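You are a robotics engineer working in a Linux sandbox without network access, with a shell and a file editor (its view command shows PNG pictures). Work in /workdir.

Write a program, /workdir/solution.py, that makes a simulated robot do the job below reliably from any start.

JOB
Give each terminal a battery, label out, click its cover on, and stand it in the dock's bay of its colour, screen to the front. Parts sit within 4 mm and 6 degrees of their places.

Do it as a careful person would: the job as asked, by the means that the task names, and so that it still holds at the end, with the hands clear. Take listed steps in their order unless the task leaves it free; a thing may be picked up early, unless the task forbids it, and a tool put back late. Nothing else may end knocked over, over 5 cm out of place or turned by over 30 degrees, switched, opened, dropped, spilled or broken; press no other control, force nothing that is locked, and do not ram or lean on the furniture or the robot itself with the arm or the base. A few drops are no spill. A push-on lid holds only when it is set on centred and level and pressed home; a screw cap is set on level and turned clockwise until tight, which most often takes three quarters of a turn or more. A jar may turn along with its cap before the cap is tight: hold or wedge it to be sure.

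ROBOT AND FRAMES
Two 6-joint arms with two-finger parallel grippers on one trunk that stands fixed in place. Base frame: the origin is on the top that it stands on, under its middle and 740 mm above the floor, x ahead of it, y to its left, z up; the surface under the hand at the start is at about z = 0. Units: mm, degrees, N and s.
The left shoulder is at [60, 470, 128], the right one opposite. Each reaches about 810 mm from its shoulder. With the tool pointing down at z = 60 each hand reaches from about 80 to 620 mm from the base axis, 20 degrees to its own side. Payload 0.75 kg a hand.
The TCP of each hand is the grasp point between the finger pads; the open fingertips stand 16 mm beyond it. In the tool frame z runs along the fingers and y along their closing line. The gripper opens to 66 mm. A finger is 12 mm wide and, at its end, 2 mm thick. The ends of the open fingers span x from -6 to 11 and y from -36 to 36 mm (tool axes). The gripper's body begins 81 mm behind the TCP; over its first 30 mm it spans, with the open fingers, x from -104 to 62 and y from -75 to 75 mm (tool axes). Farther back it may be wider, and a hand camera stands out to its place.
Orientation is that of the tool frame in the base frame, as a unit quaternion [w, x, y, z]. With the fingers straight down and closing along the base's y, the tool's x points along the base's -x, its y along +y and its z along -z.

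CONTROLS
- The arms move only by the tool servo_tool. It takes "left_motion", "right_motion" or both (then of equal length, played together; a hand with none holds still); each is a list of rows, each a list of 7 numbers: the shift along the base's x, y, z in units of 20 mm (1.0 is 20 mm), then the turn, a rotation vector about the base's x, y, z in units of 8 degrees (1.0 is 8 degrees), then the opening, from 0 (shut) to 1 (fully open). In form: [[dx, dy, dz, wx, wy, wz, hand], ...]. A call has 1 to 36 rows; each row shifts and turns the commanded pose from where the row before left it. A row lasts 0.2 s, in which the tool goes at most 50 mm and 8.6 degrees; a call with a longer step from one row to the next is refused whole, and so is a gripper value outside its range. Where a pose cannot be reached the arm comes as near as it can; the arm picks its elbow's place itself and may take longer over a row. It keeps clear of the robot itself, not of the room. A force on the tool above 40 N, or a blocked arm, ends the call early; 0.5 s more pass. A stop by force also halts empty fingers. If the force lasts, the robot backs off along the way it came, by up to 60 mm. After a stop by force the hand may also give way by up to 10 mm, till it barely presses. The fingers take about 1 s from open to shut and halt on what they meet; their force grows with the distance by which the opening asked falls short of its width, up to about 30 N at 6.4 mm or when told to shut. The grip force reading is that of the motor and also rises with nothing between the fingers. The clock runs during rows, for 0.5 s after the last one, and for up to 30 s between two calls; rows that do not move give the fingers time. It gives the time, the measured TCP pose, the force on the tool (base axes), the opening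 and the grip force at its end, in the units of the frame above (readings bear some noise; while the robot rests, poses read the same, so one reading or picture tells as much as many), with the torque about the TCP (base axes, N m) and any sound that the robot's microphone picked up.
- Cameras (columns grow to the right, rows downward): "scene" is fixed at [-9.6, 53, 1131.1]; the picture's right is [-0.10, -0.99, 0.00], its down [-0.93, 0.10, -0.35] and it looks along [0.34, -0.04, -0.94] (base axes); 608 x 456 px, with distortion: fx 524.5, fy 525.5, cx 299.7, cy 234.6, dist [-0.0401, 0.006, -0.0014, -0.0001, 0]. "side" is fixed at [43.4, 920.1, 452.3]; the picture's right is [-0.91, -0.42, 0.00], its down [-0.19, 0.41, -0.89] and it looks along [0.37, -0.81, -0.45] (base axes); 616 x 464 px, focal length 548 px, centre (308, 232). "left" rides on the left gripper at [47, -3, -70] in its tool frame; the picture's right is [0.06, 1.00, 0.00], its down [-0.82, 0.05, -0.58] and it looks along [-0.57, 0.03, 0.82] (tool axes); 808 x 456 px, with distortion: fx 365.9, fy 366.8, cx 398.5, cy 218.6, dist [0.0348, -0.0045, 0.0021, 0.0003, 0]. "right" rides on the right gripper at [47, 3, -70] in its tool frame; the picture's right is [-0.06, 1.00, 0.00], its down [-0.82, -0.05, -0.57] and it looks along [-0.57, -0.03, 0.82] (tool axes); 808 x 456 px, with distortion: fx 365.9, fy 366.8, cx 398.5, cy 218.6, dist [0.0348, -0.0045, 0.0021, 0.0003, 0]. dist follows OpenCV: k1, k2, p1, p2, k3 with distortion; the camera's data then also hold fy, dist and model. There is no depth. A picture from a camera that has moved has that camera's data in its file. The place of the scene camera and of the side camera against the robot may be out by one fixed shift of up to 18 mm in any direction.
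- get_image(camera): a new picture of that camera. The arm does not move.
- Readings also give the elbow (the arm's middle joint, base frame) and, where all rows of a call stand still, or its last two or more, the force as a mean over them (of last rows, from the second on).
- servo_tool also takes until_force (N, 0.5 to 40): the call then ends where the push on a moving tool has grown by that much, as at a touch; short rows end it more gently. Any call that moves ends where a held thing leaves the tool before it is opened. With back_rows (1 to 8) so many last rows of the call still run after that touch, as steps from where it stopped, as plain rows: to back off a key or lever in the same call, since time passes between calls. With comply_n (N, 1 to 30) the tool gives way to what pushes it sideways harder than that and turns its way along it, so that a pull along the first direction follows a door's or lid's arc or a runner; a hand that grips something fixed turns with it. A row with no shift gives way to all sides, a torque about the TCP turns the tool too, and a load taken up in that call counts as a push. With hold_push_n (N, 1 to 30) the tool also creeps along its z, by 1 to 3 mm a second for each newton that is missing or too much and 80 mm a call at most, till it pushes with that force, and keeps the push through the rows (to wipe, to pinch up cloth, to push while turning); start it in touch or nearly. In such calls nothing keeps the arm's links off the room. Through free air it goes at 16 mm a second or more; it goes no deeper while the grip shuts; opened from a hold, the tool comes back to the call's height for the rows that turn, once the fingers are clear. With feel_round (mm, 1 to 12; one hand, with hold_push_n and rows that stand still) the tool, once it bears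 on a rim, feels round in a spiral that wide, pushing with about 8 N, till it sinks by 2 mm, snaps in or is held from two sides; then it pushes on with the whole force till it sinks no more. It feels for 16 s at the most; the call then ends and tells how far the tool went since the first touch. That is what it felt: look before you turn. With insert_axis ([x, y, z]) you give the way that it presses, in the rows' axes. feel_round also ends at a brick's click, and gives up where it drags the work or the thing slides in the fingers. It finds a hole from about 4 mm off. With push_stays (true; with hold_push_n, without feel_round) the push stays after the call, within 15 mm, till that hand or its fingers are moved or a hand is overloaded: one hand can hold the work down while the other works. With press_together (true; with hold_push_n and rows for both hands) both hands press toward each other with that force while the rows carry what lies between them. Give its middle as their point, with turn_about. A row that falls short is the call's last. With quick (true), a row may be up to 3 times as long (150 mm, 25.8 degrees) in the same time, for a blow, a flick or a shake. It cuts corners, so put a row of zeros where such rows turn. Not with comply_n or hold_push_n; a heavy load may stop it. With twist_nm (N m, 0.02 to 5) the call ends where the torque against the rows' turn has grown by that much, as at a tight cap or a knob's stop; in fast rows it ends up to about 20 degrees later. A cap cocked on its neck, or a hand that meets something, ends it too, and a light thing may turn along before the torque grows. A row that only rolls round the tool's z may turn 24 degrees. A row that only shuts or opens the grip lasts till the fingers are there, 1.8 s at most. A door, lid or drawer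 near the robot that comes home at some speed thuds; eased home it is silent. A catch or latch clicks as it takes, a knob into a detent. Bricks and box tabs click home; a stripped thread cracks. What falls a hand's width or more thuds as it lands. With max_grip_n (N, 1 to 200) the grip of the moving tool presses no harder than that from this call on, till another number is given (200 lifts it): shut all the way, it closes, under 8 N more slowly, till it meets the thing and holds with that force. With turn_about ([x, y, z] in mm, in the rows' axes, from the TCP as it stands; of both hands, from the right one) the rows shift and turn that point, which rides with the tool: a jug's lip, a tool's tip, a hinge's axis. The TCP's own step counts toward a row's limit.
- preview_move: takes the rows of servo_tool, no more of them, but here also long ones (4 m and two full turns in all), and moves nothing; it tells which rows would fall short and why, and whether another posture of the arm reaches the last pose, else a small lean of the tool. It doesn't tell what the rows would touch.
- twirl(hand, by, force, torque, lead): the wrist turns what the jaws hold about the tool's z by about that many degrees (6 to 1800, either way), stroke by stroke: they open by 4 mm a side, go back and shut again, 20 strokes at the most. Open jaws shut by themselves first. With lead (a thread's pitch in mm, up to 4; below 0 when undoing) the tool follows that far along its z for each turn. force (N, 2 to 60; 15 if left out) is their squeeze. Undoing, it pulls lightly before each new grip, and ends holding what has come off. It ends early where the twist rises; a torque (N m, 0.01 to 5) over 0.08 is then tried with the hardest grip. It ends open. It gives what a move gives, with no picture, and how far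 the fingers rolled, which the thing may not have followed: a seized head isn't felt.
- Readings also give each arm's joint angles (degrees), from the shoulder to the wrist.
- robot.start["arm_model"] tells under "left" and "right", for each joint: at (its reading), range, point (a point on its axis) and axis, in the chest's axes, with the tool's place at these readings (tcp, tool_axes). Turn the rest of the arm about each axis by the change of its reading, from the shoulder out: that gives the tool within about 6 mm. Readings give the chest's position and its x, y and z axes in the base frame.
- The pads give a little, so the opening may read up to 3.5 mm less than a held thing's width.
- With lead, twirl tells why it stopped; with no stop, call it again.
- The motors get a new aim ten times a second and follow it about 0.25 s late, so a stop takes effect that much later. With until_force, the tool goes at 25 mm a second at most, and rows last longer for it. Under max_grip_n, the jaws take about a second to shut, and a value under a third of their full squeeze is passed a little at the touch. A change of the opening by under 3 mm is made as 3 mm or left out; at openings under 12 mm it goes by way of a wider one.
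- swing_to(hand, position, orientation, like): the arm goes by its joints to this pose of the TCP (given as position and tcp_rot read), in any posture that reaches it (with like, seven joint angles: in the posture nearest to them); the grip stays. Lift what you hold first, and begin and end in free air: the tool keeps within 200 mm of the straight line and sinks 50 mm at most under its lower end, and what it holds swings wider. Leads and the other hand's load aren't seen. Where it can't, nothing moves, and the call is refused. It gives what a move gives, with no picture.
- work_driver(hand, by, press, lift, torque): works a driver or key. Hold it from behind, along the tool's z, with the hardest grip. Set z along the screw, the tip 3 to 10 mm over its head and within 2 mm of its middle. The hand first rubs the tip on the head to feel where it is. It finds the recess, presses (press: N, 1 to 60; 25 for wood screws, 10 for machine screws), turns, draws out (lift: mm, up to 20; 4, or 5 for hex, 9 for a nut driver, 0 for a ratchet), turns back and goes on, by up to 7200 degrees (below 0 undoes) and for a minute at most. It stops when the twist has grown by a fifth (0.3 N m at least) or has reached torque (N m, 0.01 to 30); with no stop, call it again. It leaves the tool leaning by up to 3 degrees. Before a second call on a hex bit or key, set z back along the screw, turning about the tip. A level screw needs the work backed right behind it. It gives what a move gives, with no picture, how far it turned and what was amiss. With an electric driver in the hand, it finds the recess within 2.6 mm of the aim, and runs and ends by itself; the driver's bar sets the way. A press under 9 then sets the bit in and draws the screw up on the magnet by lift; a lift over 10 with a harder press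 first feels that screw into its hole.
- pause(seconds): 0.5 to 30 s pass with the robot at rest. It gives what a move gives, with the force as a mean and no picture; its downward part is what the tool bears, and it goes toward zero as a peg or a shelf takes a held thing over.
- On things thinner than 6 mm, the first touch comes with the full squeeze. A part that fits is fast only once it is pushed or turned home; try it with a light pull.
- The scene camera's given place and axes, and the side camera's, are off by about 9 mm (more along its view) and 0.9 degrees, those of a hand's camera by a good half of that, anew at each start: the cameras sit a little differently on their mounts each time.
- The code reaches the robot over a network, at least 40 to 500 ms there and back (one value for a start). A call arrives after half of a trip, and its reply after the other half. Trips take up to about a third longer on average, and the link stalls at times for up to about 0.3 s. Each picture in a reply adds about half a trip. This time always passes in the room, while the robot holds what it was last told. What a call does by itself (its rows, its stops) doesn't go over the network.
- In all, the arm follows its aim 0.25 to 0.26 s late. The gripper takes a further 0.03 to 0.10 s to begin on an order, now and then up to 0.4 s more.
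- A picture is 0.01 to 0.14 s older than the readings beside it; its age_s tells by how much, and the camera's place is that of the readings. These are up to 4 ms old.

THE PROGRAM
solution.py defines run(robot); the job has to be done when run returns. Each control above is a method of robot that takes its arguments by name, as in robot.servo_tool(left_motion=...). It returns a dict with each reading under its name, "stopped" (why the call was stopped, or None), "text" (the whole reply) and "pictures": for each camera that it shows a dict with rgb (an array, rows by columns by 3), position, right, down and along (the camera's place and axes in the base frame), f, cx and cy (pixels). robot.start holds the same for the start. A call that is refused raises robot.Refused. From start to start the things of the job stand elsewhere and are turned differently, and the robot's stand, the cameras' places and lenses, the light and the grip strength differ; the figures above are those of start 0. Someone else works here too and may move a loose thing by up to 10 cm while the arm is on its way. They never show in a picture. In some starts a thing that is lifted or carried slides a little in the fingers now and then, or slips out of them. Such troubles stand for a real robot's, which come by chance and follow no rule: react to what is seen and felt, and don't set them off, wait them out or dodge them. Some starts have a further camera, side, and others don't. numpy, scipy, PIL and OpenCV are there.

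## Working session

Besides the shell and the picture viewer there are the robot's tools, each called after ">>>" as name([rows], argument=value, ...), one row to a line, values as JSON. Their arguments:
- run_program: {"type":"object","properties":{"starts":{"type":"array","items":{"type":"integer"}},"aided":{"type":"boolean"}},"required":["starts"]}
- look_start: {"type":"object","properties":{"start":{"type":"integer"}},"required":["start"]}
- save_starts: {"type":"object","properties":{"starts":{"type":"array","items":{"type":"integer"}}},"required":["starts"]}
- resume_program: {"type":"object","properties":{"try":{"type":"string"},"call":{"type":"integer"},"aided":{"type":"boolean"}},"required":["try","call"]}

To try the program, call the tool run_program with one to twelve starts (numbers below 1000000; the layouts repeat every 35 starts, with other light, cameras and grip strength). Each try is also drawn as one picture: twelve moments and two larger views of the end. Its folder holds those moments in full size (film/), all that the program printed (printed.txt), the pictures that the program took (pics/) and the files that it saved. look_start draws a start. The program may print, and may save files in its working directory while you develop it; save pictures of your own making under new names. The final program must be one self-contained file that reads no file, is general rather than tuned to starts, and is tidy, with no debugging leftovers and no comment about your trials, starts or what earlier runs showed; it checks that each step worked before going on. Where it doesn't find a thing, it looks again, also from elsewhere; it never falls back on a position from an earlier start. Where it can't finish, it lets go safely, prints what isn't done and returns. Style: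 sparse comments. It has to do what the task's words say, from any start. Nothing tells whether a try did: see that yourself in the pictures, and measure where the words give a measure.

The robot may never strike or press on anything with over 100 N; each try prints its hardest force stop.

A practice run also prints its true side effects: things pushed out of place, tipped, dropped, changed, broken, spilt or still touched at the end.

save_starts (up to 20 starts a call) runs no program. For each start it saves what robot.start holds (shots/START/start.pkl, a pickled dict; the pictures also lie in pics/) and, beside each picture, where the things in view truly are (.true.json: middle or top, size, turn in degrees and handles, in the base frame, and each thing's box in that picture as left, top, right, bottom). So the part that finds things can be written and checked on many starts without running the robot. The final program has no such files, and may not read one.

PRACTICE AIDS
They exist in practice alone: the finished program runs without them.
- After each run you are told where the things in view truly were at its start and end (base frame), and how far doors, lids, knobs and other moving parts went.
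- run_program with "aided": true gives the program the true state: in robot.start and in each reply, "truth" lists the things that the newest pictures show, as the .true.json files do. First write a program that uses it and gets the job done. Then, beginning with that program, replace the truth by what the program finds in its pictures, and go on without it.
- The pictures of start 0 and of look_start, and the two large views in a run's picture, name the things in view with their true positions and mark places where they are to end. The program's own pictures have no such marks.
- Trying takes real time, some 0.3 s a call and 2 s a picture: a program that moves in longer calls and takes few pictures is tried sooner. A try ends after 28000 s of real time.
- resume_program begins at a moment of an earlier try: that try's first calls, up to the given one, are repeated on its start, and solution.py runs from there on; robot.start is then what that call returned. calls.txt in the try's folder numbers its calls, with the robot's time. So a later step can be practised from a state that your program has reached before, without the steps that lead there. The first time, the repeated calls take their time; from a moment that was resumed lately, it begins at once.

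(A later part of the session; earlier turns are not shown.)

View /workdir/shots/22/pics/000_scene.png

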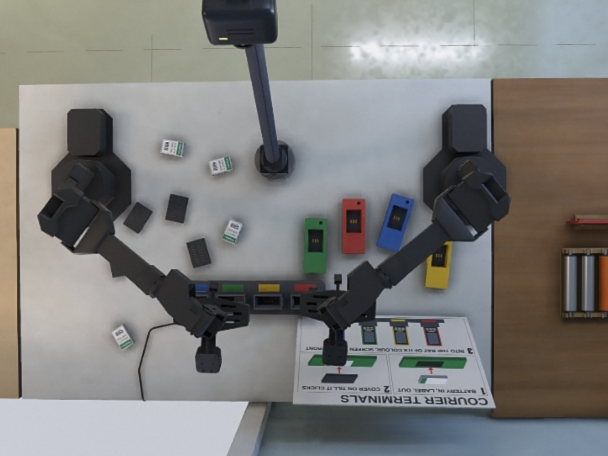

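```bash
cd /workdir; ls; wc -l src/*.py; cat src/build.sh; cat src/a_geometry.py src/b_models.py
```

```text
bak
dev
pics
py
runs
shots
solution.py
src
start0
tmp
   156 src/a_geometry.py
   139 src/b_models.py
   189 src/c_vision.py
  1367 src/core.py
    76 src/d_filter.py
    93 src/dbg.py
   164 src/e_arm.py
   159 src/f_world.py
   162 src/g_plan.py
   322 src/h_job.py
    29 src/x_fric.py
     8 src/x_one.py
    12 src/x_press.py
     6 src/x_survey.py
  2882 total
#!/bin/bash
# build.sh [extra files...]: core.py = all parts; solution.py = core + extras
cd /workdir/src; cat [a-h]_*.py > core.py; cat core.py "$@" > ../solution.py
"""Gives each terminal a battery and a cover and stands it in the dock's bay of its colour.

The hand cameras fit edge models of the things; a Kalman filter turns these fits into
the things' poses and the arms' reading errors. Units: mm, degrees, N.
"""
from collections import namedtuple
from itertools import product

import cv2
import numpy as np
from scipy.signal import fftconvolve
from scipy.spatial.transform import Rotation

RAD = np.pi / 180
X, Y, Z = np.eye(3)
norm = np.linalg.norm


# ---------------------------------------------------------------- geometry

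def pose(shift=(0, 0, 0), turn=(0, 0, 0)):
    T = np.eye(4)
    T[:3, :3] = cv2.Rodrigues(np.asarray(turn, float) * RAD)[0]
    T[:3, 3] = shift
    return T


def frame(x, y, z, origin=(0, 0, 0)):
    return np.r_[np.c_[x, y, z, origin], [[0, 0, 0, 1.0]]]


def rotvec(R):
    return Rotation.from_matrix(R).as_rotvec() / RAD


def twist(T):
    return np.r_[T[:3, 3], rotvec(T[:3, :3])]


def inverse(T):
    return frame(*T[:3, :3], -T[:3, 3] @ T[:3, :3])


def apply(T, points):
    return np.asarray(points, float) @ T[:3, :3].T + T[:3, 3]


def adjoint(T):
    """Maps a twist in the frame T to the same twist in the base frame."""
    A = np.zeros((6, 6))
    A[:3, :3] = A[3:, 3:] = T[:3, :3]
    A[:3, 3:] = np.cross(T[:3, 3], T[:3, :3].T).T * RAD
    return A


def raised(T, height):
    return pose(height * Z) @ T


def flattened(T):
    return pose(T[:3, 3] * [1, 1, 0], np.arctan2(T[1, 0], T[0, 0]) / RAD * Z)


def unit(v):
    return v / np.maximum(norm(v, axis=-1, keepdims=True), 1e-9)


def dot(a, b):
    return (a * b).sum(-1)


def angle(a, b):
    return np.arccos(np.clip(dot(unit(a), unit(b)), -1, 1)) / RAD


def wrap(degrees):
    return (degrees + 180) % 360 - 180


class Boxes:
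    """A set of oriented boxes, each given as (pose, low corner, high corner)."""

    def __init__(self, boxes):
        self.inverse = np.array([inverse(T) for T, _, _ in boxes])
        self.low = np.array([low for _, low, _ in boxes], float)[:, None]
        self.high = np.array([high for _, _, high in boxes], float)[:, None]

    def local(self, points):
        return points @ self.inverse[:, :3, :3].transpose(0, 2, 1) + self.inverse[:, None, :3, 3]

    def distance(self, points):
        p = self.local(points)
        d = np.maximum(self.low - p, p - self.high)
        return (norm(np.maximum(d, 0), axis=2) + np.minimum(d.max(2), 0)).min(0)

    def hide(self, eye, points, margin):
        start = self.local(eye[None])
        ray = self.local(points) - start
        ray[np.abs(ray) < 1e-9] = 1e-9
        a, b = (self.low - margin - start) / ray, (self.high + margin - start) / ray
        enter, leave = np.minimum(a, b).max(2), np.maximum(a, b).min(2)
        return ((enter < leave) & (enter < 1) & (enter > 0)).any(0)


# ---------------------------------------------------------------- kinematics

SIDES = {'left': 1, 'right': -1}
LINKS = (((0, 0, 0), Z), ((0, 0, 0), Y), ((59.55, 0, 300), Y), ((300, 0, 0), X), ((0, 0, 0), Y), ((0, 0, 0), X))
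JOINT_ZERO = np.array([0, 0, 90, 0, 0, 0])
JOINT_LOW = np.array([-170, -98, 22, -168, 14, -168])
JOINT_HIGH = np.array([170, 66, 170, 168, 121, 168])
FLANGE = frame(-Z, Y, X, 199.8 * X)
DOWN = frame(-X, Y, -Z)


def shoulder(side):
    return np.array([60, 470 * side, 128.0])


def chain(origin, joints):
    """The frames of the six joints, then that of the tool."""
    frames = [pose(origin)]
    for (shift, axis), q in zip(LINKS, joints - JOINT_ZERO):
        frames.append(frames[-1] @ pose(shift, axis * q))
    return frames[1:] + [frames[-1] @ FLANGE]


def forward(origin, joints):
    return chain(origin, joints)[-1]


def solve(origin, T):
    """The joints for a tool pose, with the elbow up and the wrist bent."""
    R, wrist = np.split((T @ inverse(FLANGE))[:3], [3], axis=1)
    x, y, z = wrist[:, 0] - origin
    upper, fore, reach = np.hypot(59.55, 300), 300, norm([x, y, z])
    rise = np.arctan2(z, np.hypot(x, y))
    at_shoulder = np.arccos(np.clip((upper**2 + reach**2 - fore**2) / (2 * upper * reach), -1, 1))
    at_wrist = np.arccos(np.clip((fore**2 + reach**2 - upper**2) / (2 * fore * reach), -1, 1))
    waist, slope = np.arctan2(y, x) / RAD, (at_wrist - rise) / RAD
    lean = 90 - (rise + at_shoulder + np.arctan2(59.55, 300)) / RAD
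    M = (pose(turn=waist * Z) @ pose(turn=slope * Y))[:3, :3].T @ R
    bend = np.array([np.arctan2(M[1, 0], -M[2, 0]), np.arccos(np.clip(M[0, 0], -1, 1)), np.arctan2(M[0, 1], M[0, 2])])
    return np.r_[waist, lean, slope + 90 - lean, bend / RAD]


def joint_margin(joints):
    return min((joints - JOINT_LOW).min(), (JOINT_HIGH - joints).min())


def over_table(side, azimuth, radius, height, pitch=0, roll=0):
    """A tool pose round the shoulder; azimuth counts toward the middle, pitch leans the fingers outward."""
    ring = pose(shoulder(side) * [1, 1, 0], -side * azimuth * Z) @ pose((radius, 0, height))
    return ring @ pose(turn=side * roll * Z) @ pose(turn=-pitch * Y) @ DOWN


# ---------------------------------------------------------------- models

COLOURS = ('red', 'yellow', 'green', 'blue')
FEATURES = COLOURS + ('vivid', 'dark', 'band')

# An edge is either the outline between two faces or a mark that shows while both face the camera.
# Its feature falls in the direction `out`; `steep` is how squarely the first face has to be seen.
Edge = namedtuple('Edge', 'start end face1 face2 out feature radius mark steep', defaults=(0, True, -1))
# Rectangles (x, y, half width, half length) that a feature fills between two heights.
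Blob = namedtuple('Blob', 'feature low high rects yaws ways', defaults=(range(0, 180, 10), (0, 180)))


def box_edges(low, high, feature, radius=0):
    corner = {-1: np.add(low, radius), 1: np.subtract(high, radius)}
    edges = []
    for (a, b, c), i, j in product(((X, Y, Z), (Y, Z, X), (Z, X, Y)), (-1, 1), (-1, 1)):
        base = corner[i] * b + corner[j] * c
        edges.append(Edge(base + corner[-1] * a, base + corner[1] * a, i * b, j * c, i * b + j * c,
                          feature, radius, False))
    return edges


def outline(points, z, feature, face=Z, hole=False, steep=0.25):
    """A flat mark with its corners given anticlockwise."""
    points = [np.r_[p, z] for p in points]
    return [Edge(a, b, face, face, unit(np.cross(b - a, Z)) * (-1 if hole else 1), feature, steep=steep)
            for a, b in zip(points, points[1:] + points[:1])]


def shortened(edge):
    inset = 0.18 * (edge.end - edge.start)
    return edge._replace(start=edge.start + inset, end=edge.end - inset)


def rectangle(x0, x1, y0, y1):
    return [(x0, y0), (x1, y0), (x1, y1), (x0, y1)]


class Shape:
    """Solid boxes, and points along the edges that show in a picture."""

    def __init__(self, solids, edges, blob=None, step=3):
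        self.solids, self.blob = solids, blob
        self.low, self.high = np.min([s[0] for s in solids], 0), np.max([s[1] for s in solids], 0)
        self.width = self.high[0] - self.low[0]
        self.body = Boxes([(pose(), *solid) for solid in solids])
        rows = []
        for e in edges:
            span = np.subtract(e.end, e.start)
            count = int(np.clip(norm(span) // step, 1, 24))
            rows += [(e.start + span * (i + 1) / (count + 1), span / count, e.face1, e.face2, e.out,
                      FEATURES.index(e.feature), e.radius, e.mark, e.steep) for i in range(count)]
        (self.points, self.along, self.face1, self.face2, self.out,
         self.feature, self.radius, self.mark, self.steep) = map(np.array, zip(*rows))

    def seen_from(self, eye):
        """The indices of the edge points that show, their places and their outward directions."""
        ray = unit(eye - self.points)
        a, b = dot(self.face1, ray), dot(self.face2, ray)
        shows = np.flatnonzero(np.where(self.mark, np.minimum(a, b) > 0, a * b < 0) & (a > self.steep))
        if len(self.solids) > 1:
            shows = shows[~self.body.hide(eye, self.points[shows], -2)]
        out = unit(np.cross(self.along[shows], ray[shows]))
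        out *= np.sign(dot(out, self.out[shows]))[:, None]
        return shows, self.points[shows] + out * self.radius[shows, None], out

    def corners(self):
        return np.array(list(product(*zip(self.low, self.high))))


# Origins lie under the middle of a thing as it lies at first; y points to its top end.
BATTERY_SEAT = pose((0, 12, 9))
COVER_SEAT = pose((0, 12, 21))
BATTERY_BOX = ((-18, -28, 0), (18, 28, 18))
COVER_BOX = ((-22.85, -33.35, 0), (22.85, 33.35, 11.6))
TERMINAL_BOX = ((-27.9, -67.7, 0), (27.9, 67.7, 21))
BAYS = (135, 45, -45, -135)
BAY_RIM, BAY_FLOOR = 54.5, 24


def label_edges(seat):
    y, z = seat[1:3, 3]
    return (outline(rectangle(-15.85, 15.85, y + 12.9, y + 24.8), z + 18, 'green')
            + outline(rectangle(-11.35, 10.15, y - 17.8, y - 9.2), z + 18, 'dark')[1:])


def terminal_shape(colour, stage):
    """A terminal that is empty (stage 0), has its battery (1) or has its cover too (2)."""
    ring = [(12 + 4.45 * np.cos(a * RAD), 57 + 4.45 * np.sin(a * RAD)) for a in range(0, 360, 40)]
    edges = box_edges(*TERMINAL_BOX, colour, 1.5) + outline(ring, 21, colour, hole=True)
    solids = [TERMINAL_BOX]
    if stage == 0:
        for e in outline(rectangle(-19, 19, -17, 41), 21, colour, hole=True, steep=0.55):
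            edges.append(shortened(e)._replace(face2=e.out + 0.3 * Z, out=e.out + Z, mark=False))
        for e in outline(rectangle(-16.6, 16.6, -14.9, 38.9), 9, colour, hole=True, steep=0.55):
            edges.append(shortened(e)._replace(face2=e.out + 0.1 * Z))
    if stage == 1:
        solids.append(apply(BATTERY_SEAT, BATTERY_BOX))
        edges += label_edges(BATTERY_SEAT)
    if stage == 2:
        solids.append(apply(COVER_SEAT, COVER_BOX))
        edges += box_edges(*solids[-1], 'dark', 0.5)
    return Shape(solids, edges, Blob(colour, 0, 21, [(0, 0, 28, 68)]))


def dock_shape():
    """Its origin lies on the table under the middle of the row of bays; x points away from the front."""
    body = ((-50, -185, 0), (34, 185, BAY_FLOOR))
    edges = [e for y in BAYS for e in outline(rectangle(-40.15, -21.85, y - 26.1, y + 26.1), BAY_FLOOR - 0.2, 'vivid')]
    sockets = [((-17, y - 34.75, 0), (17, y + 34.75, BAY_RIM)) for y in BAYS]
    patches = Blob('vivid', BAY_FLOOR, BAY_FLOOR, [(-31, y, 9, 26) for y in BAYS], range(-45, 46, 3), [0])
    return Shape([body] + sockets, edges, patches)


def finger_shape(gap):
    edges = []
    for s in (1, -1):
        outer, base, tip, inner, root = np.array(
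            [(8.46, 2.77, 15), (16.55, 19.7, -25), (8.3, 0, 16.2), (-1.5, 0, 16.2), (-18.07, 4.45, -30)]
        ) * [1, s, 1] + s * gap / 2 * Y
        for a, b, out in ((outer, base, X + Z), (tip, inner, Z - s * Y), (inner, root, -X - s * Y)):
            edges.append(Edge(a, b, X - Z, X - Z, out, 'dark'))
    return Shape([((0, 0, 0), (0, 0, 0))], edges, step=1.5)


BATTERY = Shape([BATTERY_BOX], label_edges(pose()), Blob('band', 18, 18, [(0, 19, 16, 6)]), step=1.5)
COVER = Shape([COVER_BOX], box_edges(*COVER_BOX, 'dark', 0.5), Blob('dark', 0, 12, [(0, 0, 23, 33)], ways=[0]))

# The pole between the arms and the arms' feet.
FIXTURES = [(pose(), (-45, -45, 0), (45, 45, 40)), (pose(), (-45, -25, 0), (25, 25, 1200))] + [
    (pose(shoulder(side) * [1, 1, 0]), low, high) for side in (1, -1)
    for low, high in (((-200, -100, 0), (100, 100, 20)), ((-75, -75, 0), (75, 75, 170)))]
# Whatever stands behind the dock on its left, in the dock's frame: a board that leans back.
BACKDROP = (pose((40, 0, 0), 27 * Y), (0, 40, 0), (150, 680, 305))
# The gripper without its fingers, in the tool frame.
GRIPPER = (((-104, -75, -111), (62, 75, -81)), ((-104, -45, -170), (45, 45, -111)),
           ((30, -24, -105), (78, 24, -60)), ((-25, -25, -230), (25, 25, -170)))
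```

```bash
cd /workdir; cat src/c_vision.py src/d_filter.py
```

```text
# ---------------------------------------------------------------- pictures

TABLE = ((-110, -640), (690, 640))
# A fit: the twist from the expected pose, its covariance, the share of the visible edges that were found
# and the share of the edges that were visible.
Fit = namedtuple('Fit', 'shift covariance quality visible')


def feature_map(rgb, feature):
    """About 1 where a white-balanced picture shows the feature and 0 on the table."""
    r, g, b = rgb[..., 0], rgb[..., 1], rgb[..., 2]
    value = np.maximum(np.maximum(r, g), b) + 12
    if feature == 'dark':
        tint = np.maximum(0.8 * (value - 12) - np.minimum(np.minimum(r, g), b), 0)
        return -np.log((value + 3 * tint) / 150) / 0.7
    if feature == 'vivid':
        return np.max([feature_map(rgb, colour) for colour in COLOURS], 0)
    if feature == 'red':
        excess = r - np.maximum(g, b) - 0.6 * np.abs(g - b)
    elif feature == 'yellow':
        excess = np.minimum(r, 1.1 * g) - b - 0.5 * np.abs(0.85 * r - g)
    elif feature == 'green':
        excess = 1.5 * (g - np.maximum(r, b))
    elif feature == 'band':
        excess = 1.3 * (g - r) - 3 * np.maximum(b - g, 0)
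    else:
        excess = 1.3 * (b - np.maximum(r, g))
    return np.clip((excess / value - 0.1) / 0.2, 0, 1)


def table_colour(rgb):
    pixels = rgb[::4, ::4].reshape(-1, 3).astype(float)
    value = pixels.max(1)
    plain = (value >= np.percentile(value, 55)) & (pixels.min(1) > 0.68 * value) & (value < 250)
    return np.median(pixels[plain], 0) if plain.any() else np.full(3, 150.0)


class View:
    """One picture of a hand camera."""

    def __init__(self, picture, white):
        self.rgb = cv2.GaussianBlur(picture['rgb'] * np.float32(150 / white), (0, 0), 0.7)
        self.focal = np.array([picture['f'], picture.get('fy', picture['f'])])
        self.centre = np.array([picture['cx'], picture['cy']])
        self.distortion = np.array(picture.get('dist', np.zeros(5)), float)
        self.clear = np.ones(self.rgb.shape[:2], np.float32)

    def project(self, points):
        """Pixels of points given in the camera's frame."""
        depth = np.maximum(points[..., 2], 1e-3)
        x, y = np.clip(points[..., 0] / depth, -3, 3), np.clip(points[..., 1] / depth, -3, 3)
        r = np.minimum(x * x + y * y, 3)
        k1, k2, p1, p2, k3 = self.distortion
        scale = 1 + r * (k1 + r * (k2 + r * k3))
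        return np.stack([x * scale + 2 * p1 * x * y + p2 * (r + 2 * x * x),
                         y * scale + 2 * p2 * x * y + p1 * (r + 2 * y * y)], -1) * self.focal + self.centre

    @staticmethod
    def sample(image, pixels):
        return cv2.remap(image, pixels.astype(np.float32), None, cv2.INTER_LINEAR)

    def mask_fingers(self, tool, gap):
        """Rules out the pixels that the fingers cover; tool is the tool's pose in the camera's frame."""
        covered = np.zeros(self.clear.shape, np.uint8)
        for s in (1, -1):
            corners = np.array([(-33, 6, -60), (-18, 4.4, -30), (-1.5, 0, 16.2), (8.3, 0, 16.2), (8.5, 2.8, 15),
                                (17, 20, -25), (24, 60, -28), (24, 150, -28), (-33, 150, -60)])
            pixels = self.project(apply(tool, (corners + gap / 2 * Y) * [1, s, 1]))
            cv2.fillPoly(covered, [pixels.round().astype(np.int32)], 1)
        self.clear = np.float32(cv2.dilate(covered, np.ones((9, 9))) == 0)

    def gradient(self, M, points, normals):
        """How far each point moves along its normal, in pixels, for a twist of the pose M."""
        p = apply(M, points)
        g = normals * self.focal / p[:, 2:]
        g = np.c_[g, -dot(g, p[:, :2]) / p[:, 2]] @ M[:3, :3]
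        return np.c_[g, np.cross(points, g) * RAD]

    def edge_points(self, shape, M, occluders):
        """The shape's edge points that should show: indices, places, pixels, normals, steps along the edge."""
        index, points, out = shape.seen_from(inverse(M)[:3, 3])
        p = apply(M, points)
        pixels = self.project(p)
        along = (self.project(apply(M, points + 0.01 * shape.along[index])) - pixels) * 100
        normals = unit(along[:, ::-1] * [1, -1])
        normals *= np.sign(dot(self.project(apply(M, points + 0.1 * out)) - pixels, normals))[:, None]
        shows = p[:, 2] > 25
        if len(p):
            around = pixels[:, None] + np.array([-3, 0, 3])[:, None] * normals[:, None]
            shows &= self.sample(self.clear, around).min(1) > 0.99
        if occluders and shows.any():
            shows[shows] = ~occluders.hide(np.zeros(3), p[shows], 1)
        return index[shows], points[shows], pixels[shows], normals[shows], along[shows]

    def find_edges(self, features, pixels, normals, along, reach):
        """Searches along the normals for a fall of the features; gives its offsets and its contrast."""
        steps = np.arange(-reach - 4, reach + 5)
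        line = pixels[:, None] + steps[:, None] * normals[:, None]
        spread = unit(along) * np.minimum(norm(along, axis=1, keepdims=True), 8)
        rgb = np.mean([self.sample(self.rgb, line + k * spread[:, None]) for k in (-0.4, -0.2, 0, 0.2, 0.4)], 0)
        level = np.zeros(line.shape[:2])
        for feature in set(features):
            level[features == feature] = feature_map(rgb[features == feature], FEATURES[feature])
        clear = self.sample(self.clear, line) > 0.99
        contrast = np.clip(level[:, 2:-6] - level[:, 6:-2], 0, 1.2) * (clear[:, 2:-6] & clear[:, 6:-2])
        best = (contrast * (1 - 0.4 * (steps[4:-4] / (reach + 1))**2)).argmax(1)
        rows = np.arange(len(best))
        slope = dot(rgb[:, :-1] - rgb[:, 1:], (rgb[rows, best + 2] - rgb[rows, best + 6])[:, None])
        weight = np.maximum(slope[rows[:, None], best[:, None] + np.arange(2, 6)], 0)**2 + 1e-6
        return best - reach + weight @ np.arange(-1.5, 2) / weight.sum(1), contrast[rows, best]

    def fit(self, shape, expected, prior, occluders=None, start=None, reach=None):
        """Fits the shape's pose in the camera's frame; None if too little of it is in view."""
        M = expected if start is None else start
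        information = np.linalg.inv(prior)
        final = 2
        while final:
            index, points, pixels, normals, along = self.edge_points(shape, M, occluders)
            weight = np.minimum(norm(along, axis=1) / 4, 1)
            if weight.sum() < 8:
                return None
            if reach is None:
                J = self.gradient(M, points, normals)
                reach = int(np.clip(3 * np.sqrt(dot(J @ prior, J).mean()), 4, 32))
            offsets, contrast = self.find_edges(shape.feature[index], pixels, normals, along, reach)
            found = pixels + offsets[:, None] * normals
            for k in range(3):
                residual = dot(found - self.project(apply(M, points)), normals)
                J = self.gradient(M, points, normals)
                scale = max(1.0, 0.5 * reach * 0.7**k)
                w = weight * (contrast > 0.25) / (scale * (1 + (residual / scale)**2))**2
                covariance = np.linalg.inv(J.T @ (J * w[:, None]) + information)
                step = covariance @ (J.T @ (w * residual) - information @ twist(inverse(expected) @ M))
                M = M @ pose(step[:3], step[3:])
            final -= reach <= 4
            reach = max(3, int(reach * 0.6))
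        hit = (contrast > 0.25) & (np.abs(residual) < 2)
        groups = weight[:, None] * np.c_[J[:, :2]**2, shape.mark[index]]
        slack = 0.04 * np.array([groups[:, :2].sum()] * 2 + [weight.sum()])
        quality = ((groups[hit].sum(0) + slack * hit.mean()) / (groups.sum(0) + slack)).min()
        visible = len(index) / len(shape.seen_from(inverse(M)[:3, 3])[0])
        return Fit(twist(inverse(expected) @ M), covariance, quality, visible)

    def detect(self, blob, camera, area, occluders, count=4):
        """Table poses at which the blob shows best, found in a top view of the area."""
        rects = np.array(blob.rects, float)
        cell = max(2.5, rects[:, 2].min() / 6)
        xs, ys = (np.arange(low, high, cell, dtype=np.float32) for low, high in zip(*area))
        ground = np.stack(np.broadcast_arrays(xs[None], ys[:, None], np.float32(0)), -1)
        level, known = np.inf, True
        for height in {blob.low, blob.high}:
            points = apply(inverse(camera), ground + height * Z)
            pixels = self.project(points)
            known &= (self.sample(self.clear, pixels) > 0.99) & (norm(points, axis=2) < 720) & (points[..., 2] > 25)
            rgb = self.sample(self.rgb, pixels)
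            here = feature_map(rgb, blob.feature)
            if blob.feature == 'dark':
                here = np.clip(here - 0.3 - 2 * feature_map(rgb, 'vivid'), 0, 1)
            level = np.minimum(level, here)
        level = np.float32(level * known)
        shown = level > 0.05
        if shown.any():
            level[shown] *= ~occluders.hide(np.zeros(3), apply(inverse(camera), ground[shown] + blob.high * Z), 2)
        middle = rects[:, :2].mean(0)
        rects[:, :2] -= middle
        radius = int(norm(np.abs(rects[:, :2]) + rects[:, 2:] + 8, axis=1).max() / cell) + 1
        if level.sum() * cell**2 < rects[:, 2:].prod(1).sum():
            return []
        x, y, width, height = cv2.boundingRect(np.uint8(level > 0.1))
        level, xs, ys = level[y:y + height, x:x + width], xs[x:], ys[y:]
        grid = np.stack(np.meshgrid(*[np.arange(-radius, radius + 1) * cell] * 2), -1)
        scores = []
        for yaw in blob.yaws:
            local = grid @ pose(turn=yaw * Z)[:2, :2]
            outside = (np.abs(local[:, :, None] - rects[:, :2]) - rects[:, 2:]).max(3).min(2)
            inner, ring = outside < 0, (outside > 1) & (outside < 8)
            kernel = np.float32(inner / inner.sum() - ring / ring.sum())
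            scores.append(fftconvolve(level, kernel, 'same'))
        best, poses = np.max(scores, 0), []
        for _ in range(count):
            i, j = np.unravel_index(best.argmax(), best.shape)
            if best[i, j] < 0.25:
                break
            yaw = blob.yaws[np.argmax([score[i, j] for score in scores])]
            poses.append([pose((xs[j], ys[i], 0), (yaw + way) * Z) @ pose(np.r_[-middle, 0]) for way in blob.ways])
            cv2.circle(best, (int(j), int(i)), int(0.8 * radius), 0, -1)
        return poses


# ---------------------------------------------------------------- estimates

class Filter:
    """The joint covariance of all estimates; each member applies its own share of a correction."""

    def __init__(self):
        self.P = np.zeros((0, 0))
        self.members = []

    def add(self, member, sigma):
        member.states = len(self.P) + np.arange(len(sigma))
        self.members.append(member)
        self.P = np.pad(self.P, (0, len(sigma)))
        self.loosen(member.states, sigma)

    def loosen(self, states, sigma, keep=1.0):
        self.P[states] *= keep
        self.P[:, states] *= keep
        self.P[states, states] += np.square(sigma)

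    def spread(self, H):
        return H @ self.P @ H.T

    def update(self, H, prior, fit):
        information = np.linalg.inv(prior)
        gain = self.P @ H.T @ information
        step = gain @ fit.shift
        self.P -= gain @ (prior - fit.covariance) @ gain.T
        self.P = (self.P + self.P.T) / 2
        for member in self.members:
            member.correct(step[member.states])
        # A large step leaves a share of its size as linearisation error.
        size = norm(fit.shift[3:]) * RAD
        self.P += np.diag((size * step)**2)


class Frame:
    """An estimated pose, in the base frame or relative to a parent."""

    def __init__(self, estimates, parent=None, sigma=np.zeros(6)):
        self.filter, self.parent, self.local = estimates, parent, pose()
        estimates.add(self, sigma)

    @property
    def T(self):
        return self.parent.T @ self.local if self.parent else self.local

    def jacobian(self):
        J = self.parent.jacobian() if self.parent else np.zeros((6, len(self.filter.P)))
        J[:, self.states] += adjoint(self.T)
        return J

    def correct(self, step):
        self.local = self.local @ pose(step[:3], step[3:])

    def assume(self, T, sigma, parent=None):
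        self.parent = parent
        self.local = inverse(parent.T) @ T if parent else T
        self.filter.loosen(self.states, sigma, keep=0)

    def doubt(self, sigma):
        self.filter.loosen(self.states, sigma)


class Thing(Frame):
    def __init__(self, estimates, kind, shape, colour=None):
        super().__init__(estimates)
        self.kind, self.shape, self.colour = kind, shape, colour
        self.name = f'{colour} {kind}' if colour else kind
        self.known = self.seen = False
        self.stage = 0

    def boxes(self):
        return [(self.T, low, high) for low, high in self.shape.solids]
```

```bash
cd /workdir; cat src/e_arm.py src/f_world.py
```

```text
# ---------------------------------------------------------------- arms

class Setback(Exception):
    """A step did not work out; the job is taken up again from what is then seen."""


# The joints' readings are off by a constant and by a smaller part that drifts with the posture.
OFFSET_SIGMA = np.full(6, 2.0)
DRIFT_SIGMA = np.array([0.06, 0.09, 0.09, 0.09, 0.09, 0.07])
SHOULDER_SIGMA = np.full(3, 4.0)
DRIFT_RANGE = 80
# How far a joint trails its aim because of friction, and how much it scatters.
PLAY = np.array([0.25, 0.7, 0.38, 0.06, 0.05, 0.13])
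SCATTER = np.array([0.07, 0.1, 0.17, 0.1, 0.17, 0.1])
# In N mm per degree.
STIFFNESS = np.array([750, 4600, 4000, 180, 650, 180])
FULL_GAP = 66
# Sections of a finger: height along the tool, x from and to, thickness.
FINGER = ((16, -2, 9, 3), (5, -6, 11, 7), (-8, -11, 14, 13), (-28, -18, 18, 21), (-50, -28, 28, 45), (-81, -30, 30, 45))


def box_points(low, high, step):
    return np.array(list(product(*(np.linspace(a, b, int((b - a) // step) + 2) for a, b in zip(low, high)))))


GRIPPER_POINTS = np.vstack([box_points(low, high, 30) for low, high in GRIPPER])
FINGER_POINTS = np.array([(x, y, z) for z, x0, x1, t in FINGER for x in (x0, (x0 + x1) / 2, x1) for y in (0, t)])


def tool_points(gap):
    finger = FINGER_POINTS + gap / 2 * Y
    return np.vstack([GRIPPER_POINTS, finger, finger * [1, -1, 1]])


class Arm:
    """Moves one arm by its true joint angles, as far as they are known."""

    def __init__(self, robot, name, estimates):
        self.robot, self.name, self.side, self.filter = robot, name, SIDES[name], estimates
        self.nominal = shoulder(self.side)
        self.errors = np.zeros(15)
        estimates.add(self, np.r_[OFFSET_SIGMA, DRIFT_SIGMA, SHOULDER_SIGMA])
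        self.mount = pose((47.2, -2.9 * self.side, -69.5), (90 - 3.45 * self.side) * Z) @ pose(turn=-35.11 * X)
        self.eye = Frame(estimates, self, (3, 3, 3.8, 0.35, 0.35, 0.35))
        self.white = None
        self.has_seen_dock = False
        self.held = None
        self.opening = 1.0
        self.bias = np.zeros(3)
        self.read(robot.start)
        self.aim = self.reading.copy()
        self.last_look = self.reading.copy()
        self.trail = np.zeros(6)
        self.sag = np.zeros(6)

    def read(self, reply):
        w, x, y, z = reply[f'{self.name}_tcp_rot']
        self.reported = reply[f'{self.name}_position']
        T = pose(self.reported + self.bias, Rotation.from_quat([x, y, z, w]).as_rotvec() / RAD)
        self.reading = solve(self.nominal, T)
        self.gap = reply[f'{self.name}_finger_gap']
        self.correct(0)

    def read_camera(self, picture):
        u, _, v = np.linalg.svd(np.c_[picture['right'], picture['down'], picture['along']])
        T = frame(*(u @ v).T, picture['position']) @ inverse(self.mount)
        self.bias += 0.2 * np.clip(T[:3, 3] - self.reported - self.bias, -1, 1)
        self.reading = solve(self.nominal, T)
        keep = np.exp(-norm(self.reading - self.last_look) / DRIFT_RANGE)
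        self.filter.loosen(self.states[6:12], DRIFT_SIGMA * np.sqrt(1 - keep**2) + 0.005, keep)
        self.errors[6:12] *= keep
        self.last_look = self.reading
        self.correct(0)

    def correct(self, step):
        self.errors += step
        self.joints = self.reading + self.errors[:6] + self.errors[6:12]
        self.shoulder = self.nominal + self.errors[12:]
        *self.frames, self.T = chain(self.shoulder, self.joints)

    def solve(self, T):
        return solve(self.shoulder, T)

    def jacobian(self):
        J = np.zeros((6, len(self.filter.P)))
        columns = [adjoint(T)[:, 3:] @ axis for T, (_, axis) in zip(self.frames, LINKS)]
        J[:, self.states] = np.c_[np.transpose(columns * 2), np.eye(6, 3)]
        return J

    @property
    def camera(self):
        return self.eye.T @ self.mount

    def boxes(self):
        boxes = [(self.T, low, high) for low, high in GRIPPER]
        for (z1, *_), (z0, x0, x1, t) in zip(FINGER, FINGER[1:]):
            y = self.gap / 2
            boxes += [(self.T, (x0, y, z0), (x1, y + t, z1)), (self.T, (x0, -y - t, z0), (x1, -y, z1))]
        return boxes + [(self.frames[1], (-35, -50, 0), (70, 50, 330)), (self.frames[2], (0, -40, -30), (320, 40, 30))]

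    def servo(self, rows, **options):
        reply = self.robot.servo_tool(**{f'{self.name}_motion': rows}, **options)
        self.read(reply)
        self.reply = reply
        if reply['stopped']:
            self.aim = self.reading.copy()
        return reply['stopped']

    def rows_to(self, aim, speed):
        """Rows that take the commanded pose to the joints `aim` at up to `speed` mm a row."""
        def steps(count):
            poses = [forward(self.nominal, q) for q in np.linspace(self.aim, aim, count + 1)]
            return np.array([np.r_[b[:3, 3] - a[:3, 3], rotvec(b[:3, :3] @ a[:3, :3].T)]
                             for a, b in zip(poses, poses[1:])])
        probe = steps(1 + int(np.abs(aim - self.aim).max() // 10))
        count = max(len(probe) * max(norm(probe[:, :3], axis=1).max() / speed, norm(probe[:, 3:], axis=1).max() / 7.5),
                    np.abs(aim - self.aim).max() / 9, 1)
        rows = steps(int(np.ceil(count))) / np.repeat([20, 8], 3)
        self.aim = aim
        return [row.tolist() + [self.opening] for row in rows]

    def follow(self, path, speed=36, free=True, **options):
        """Runs through a list of joint angles. A free move also learns how far the arm sags."""
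        rows, here, error, run = [], self.joints, self.joints - self.reading, 0
        for joints in path:
            step = joints - here
            self.trail = np.where(np.abs(step) > SCATTER, np.sign(step), self.trail)
            run = np.maximum(run * self.trail, 0) * self.trail + step
            rows += self.rows_to(joints - error + self.sag + PLAY * self.trail, speed)
            here = joints
        rows.append([0] * 6 + [self.opening])
        for i in range(0, len(rows), 36):
            if stopped := self.servo(rows[i:i + 36], **options):
                return stopped
        if free:
            lag = self.aim - self.reading - self.sag
            self.trail = np.where(run * self.trail > 1.5, self.trail, np.clip(lag / PLAY, -1, 1))
            surprise = lag - PLAY * self.trail
            self.sag += surprise - 0.5 * np.clip(surprise, -SCATTER, SCATTER)
        return None

    def line_path(self, goal, start=None):
        start = self.T if start is None else start
        step = twist(inverse(start) @ goal)
        count = 1 + int(max(norm(step[:3]) / 20, norm(step[3:]) / 6))
        return [self.solve(start @ pose(step[:3] * t, step[3:] * t)) for t in np.arange(1, count + 1) / count]

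    def line(self, goal, speed=25, **options):
        return self.follow(self.line_path(goal), speed, **options)

    def push(self, rest, force):
        """Leans from the aim `rest` so that the tool bears with a force without creeping sideways."""
        torques = [T[:3, :3] @ axis @ np.cross((self.T - T)[:3, 3], force) for T, (_, axis) in zip(self.frames, LINKS)]
        return self.servo(self.rows_to(rest + torques / STIFFNESS, 4) + [[0] * 6 + [self.opening]] * 2)

    def grip(self, gap, **options):
        self.opening = float(np.clip(gap / FULL_GAP, 0, 1))
        return self.servo([[0] * 6 + [self.opening]] * 2, **options)

    def miss(self, goal):
        """From the tool to a goal: the shift in base axes and the angle."""
        return goal[:3, 3] - self.T[:3, 3], norm(rotvec(goal[:3, :3] @ self.T[:3, :3].T))


# ---------------------------------------------------------------- the world as seen

MODEL_ERROR = np.diag(np.square([0.2, 0.2, 0.25, 0.2, 0.2, 0.12]))
ON_TABLE = np.array([150, 150, 0.2, 0.15, 0.15, 60])
NUDGE = np.array([4, 4, 0, 0, 0, 3])
GOOD_FIT = 0.6
GATE = 45


class World:
    def __init__(self, robot):
        self.robot, self.filter = robot, Filter()
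        self.left, self.right = self.arms = [Arm(robot, name, self.filter) for name in SIDES]
        self.dock = Thing(self.filter, 'dock', dock_shape())
        self.bays = {}
        self.terminals = [Thing(self.filter, 'terminal', terminal_shape(colour, 0), colour) for colour in COLOURS]
        self.things = [self.dock] + self.terminals + [
            Thing(self.filter, kind, shape) for kind, shape in (('battery', BATTERY), ('cover', COVER)) for _ in COLOURS]

    def other(self, arm):
        return self.right if arm is self.left else self.left

    def boxes(self, arm, without=()):
        """All that stands in the way of an arm or of its camera."""
        boxes = self.other(arm).boxes() + FIXTURES
        if self.dock.known:
            boxes.append((self.dock.T @ BACKDROP[0], *BACKDROP[1:]))
        return boxes + [box for t in self.things if t.known and t not in without for box in t.boxes()]

    def occluders(self, arm, thing):
        to_camera = inverse(arm.camera)
        return Boxes([(to_camera @ T, low, high) for T, low, high in self.boxes(arm, [thing])])

    def picture(self, arm):
        picture = self.robot.get_image(camera=arm.name)['pictures'][arm.name]
        arm.read_camera(picture)
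        if arm.white is None:
            arm.white = table_colour(picture['rgb'])
        return View(picture, arm.white)

    def fit_fingers(self, view, arm):
        """Finds how the camera sits on the gripper."""
        H = np.zeros((6, len(self.filter.P)))
        H[:, arm.eye.states] = -adjoint(arm.eye.local)
        prior = self.filter.spread(H) + MODEL_ERROR
        fit = view.fit(finger_shape(arm.gap), inverse(arm.camera) @ arm.T, prior)
        if fit and fit.quality > 0.7:
            self.filter.update(H, prior, fit)

    def look(self, arm, survey=False):
        """Takes a picture and brings all that it shows up to date."""
        view = self.picture(arm)
        if survey and arm.gap > 60:
            self.fit_fingers(view, arm)
        view.mask_fingers(inverse(arm.camera) @ arm.T, arm.gap)
        for thing in self.things:
            thing.seen = None
            if thing.parent:
                thing.seen = self.track_held(view, arm, thing)
            elif thing.known:
                thing.seen = self.track_loose(view, arm, thing)
            if thing.seen is False and not thing.parent:
                thing.seen = self.search(view, arm, thing, (thing.T[:2, 3] - 190, thing.T[:2, 3] + 190))
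            elif survey and not thing.known and (arm.has_seen_dock or thing.kind in ('dock', 'terminal')):
                thing.seen = self.search(view, arm, thing, TABLE) or None
            arm.has_seen_dock |= bool(self.dock.seen)
        return view

    def track(self, view, arm, thing, start=None):
        """True if the thing shows where expected, False if it does not, None if it is out of sight."""
        ray = arm.camera[:3, 3] - thing.T[:3, 3]
        if start is None and norm(ray) > 620:
            return None
        H = adjoint(inverse(thing.T)) @ (thing.jacobian() - arm.eye.jacobian())
        prior = self.filter.spread(H) + MODEL_ERROR
        if start is None and not thing.parent and np.sqrt(prior[0, 0] + prior[1, 1]) > 15:
            return None if thing.kind in ('battery', 'cover') else False
        fit = view.fit(thing.shape, inverse(arm.camera) @ thing.T, prior, self.occluders(arm, thing),
                       start, None if start is None else 4)
        if fit is None:
            return None
        if fit.quality < GOOD_FIT or fit.shift @ np.linalg.solve(prior, fit.shift) > GATE:
            return False if thing.parent or norm(ray) < 450 and angle(ray, Z) < 58 else None
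        self.filter.update(H, prior, fit)
        return True

    def track_loose(self, view, arm, thing):
        """Follows a thing that may have been nudged."""
        seen = self.track(view, arm, thing)
        if seen is False and thing is not self.dock:
            before = self.filter.P.copy()
            thing.doubt(NUDGE)
            if self.track(view, arm, thing):
                return True
            self.filter.P = before
        return seen

    def track_held(self, view, arm, thing):
        """Follows a thing that may have slid between the pads."""
        along_pads = thing.local[1, :3]**2
        slide = np.r_[1 - along_pads, 1.5 * along_pads] + 0.1
        for sigma in (0.4, 2.5, 7):
            thing.doubt(sigma * slide)
            seen = self.track(view, arm, thing)
            if seen is not False:
                return seen
        self.filter.loosen(thing.states, 2.5 * slide, keep=0)
        return False

    def try_pose(self, view, arm, thing, T):
        """How well the thing fits near the table pose T, and its fitted pose in the camera's frame."""
        H = adjoint(inverse(T)) @ arm.eye.jacobian()
        prior = self.filter.spread(H) + np.diag(ON_TABLE**2) + MODEL_ERROR
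        expected = inverse(arm.camera) @ T
        reach = int(np.clip(7 * view.focal[0] / norm(expected[:3, 3]), 7, 28))
        fit = view.fit(thing.shape, expected, prior, self.occluders(arm, thing), reach=reach)
        if not fit or fit.visible < (0.9 if thing.kind == 'battery' else 0.6):
            return 0, None
        if fit.shift[2:5] @ np.linalg.solve(prior[2:5, 2:5], fit.shift[2:5]) > 20:
            return 0, None
        return fit.quality, expected @ pose(fit.shift[:3], fit.shift[3:])

    def search(self, view, arm, thing, area):
        """Looks for a thing anywhere in an area of the table."""
        alike = [t for t in self.things if t.known and t is not thing and t.kind == thing.kind and not t.colour]
        taken = Boxes(self.boxes(arm, [thing]))
        found = []
        for options in view.detect(thing.shape.blob, arm.camera, area, self.occluders(arm, thing)):
            marked = apply(options[0], [(x, y, thing.shape.blob.high / 2) for x, y, _, _ in thing.shape.blob.rects])
            if taken.distance(marked).min() < 4:
                continue
            fits = sorted(((*self.try_pose(view, arm, thing, T), T) for T in options), key=lambda fit: -fit[0])
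            distinct = all(norm((t.T - fits[0][2])[:2, 3]) > 36 for t in alike)
            if distinct and fits[0][0] > max([0.72] + [fit[0] + 0.12 for fit in fits[1:]]):
                found.append(fits[0])
        if not found:
            return False
        _, M, T = max(found, key=lambda fit: fit[0])
        if thing is self.dock and not self.read_bays(view, M):
            return False
        if thing.known and self.track(view, arm, thing, M):
            return True
        thing.assume(T, ON_TABLE)
        thing.known = bool(self.track(view, arm, thing, M))
        return thing.known

    def read_bays(self, view, M):
        bays = {}
        for y in BAYS:
            pixels = view.project(apply(M, box_points((-36, y - 20, BAY_FLOOR), (-26, y + 20, BAY_FLOOR), 5)))[None]
            rgb = view.sample(view.rgb, pixels)
            share, colour = max((feature_map(rgb, colour).mean(), colour) for colour in COLOURS)
            if share > 0.3:
                bays[colour] = y
        if len(bays) == len(BAYS):
            self.bays = bays
        return len(bays) >= 3 and bays.items() <= self.bays.items()
```

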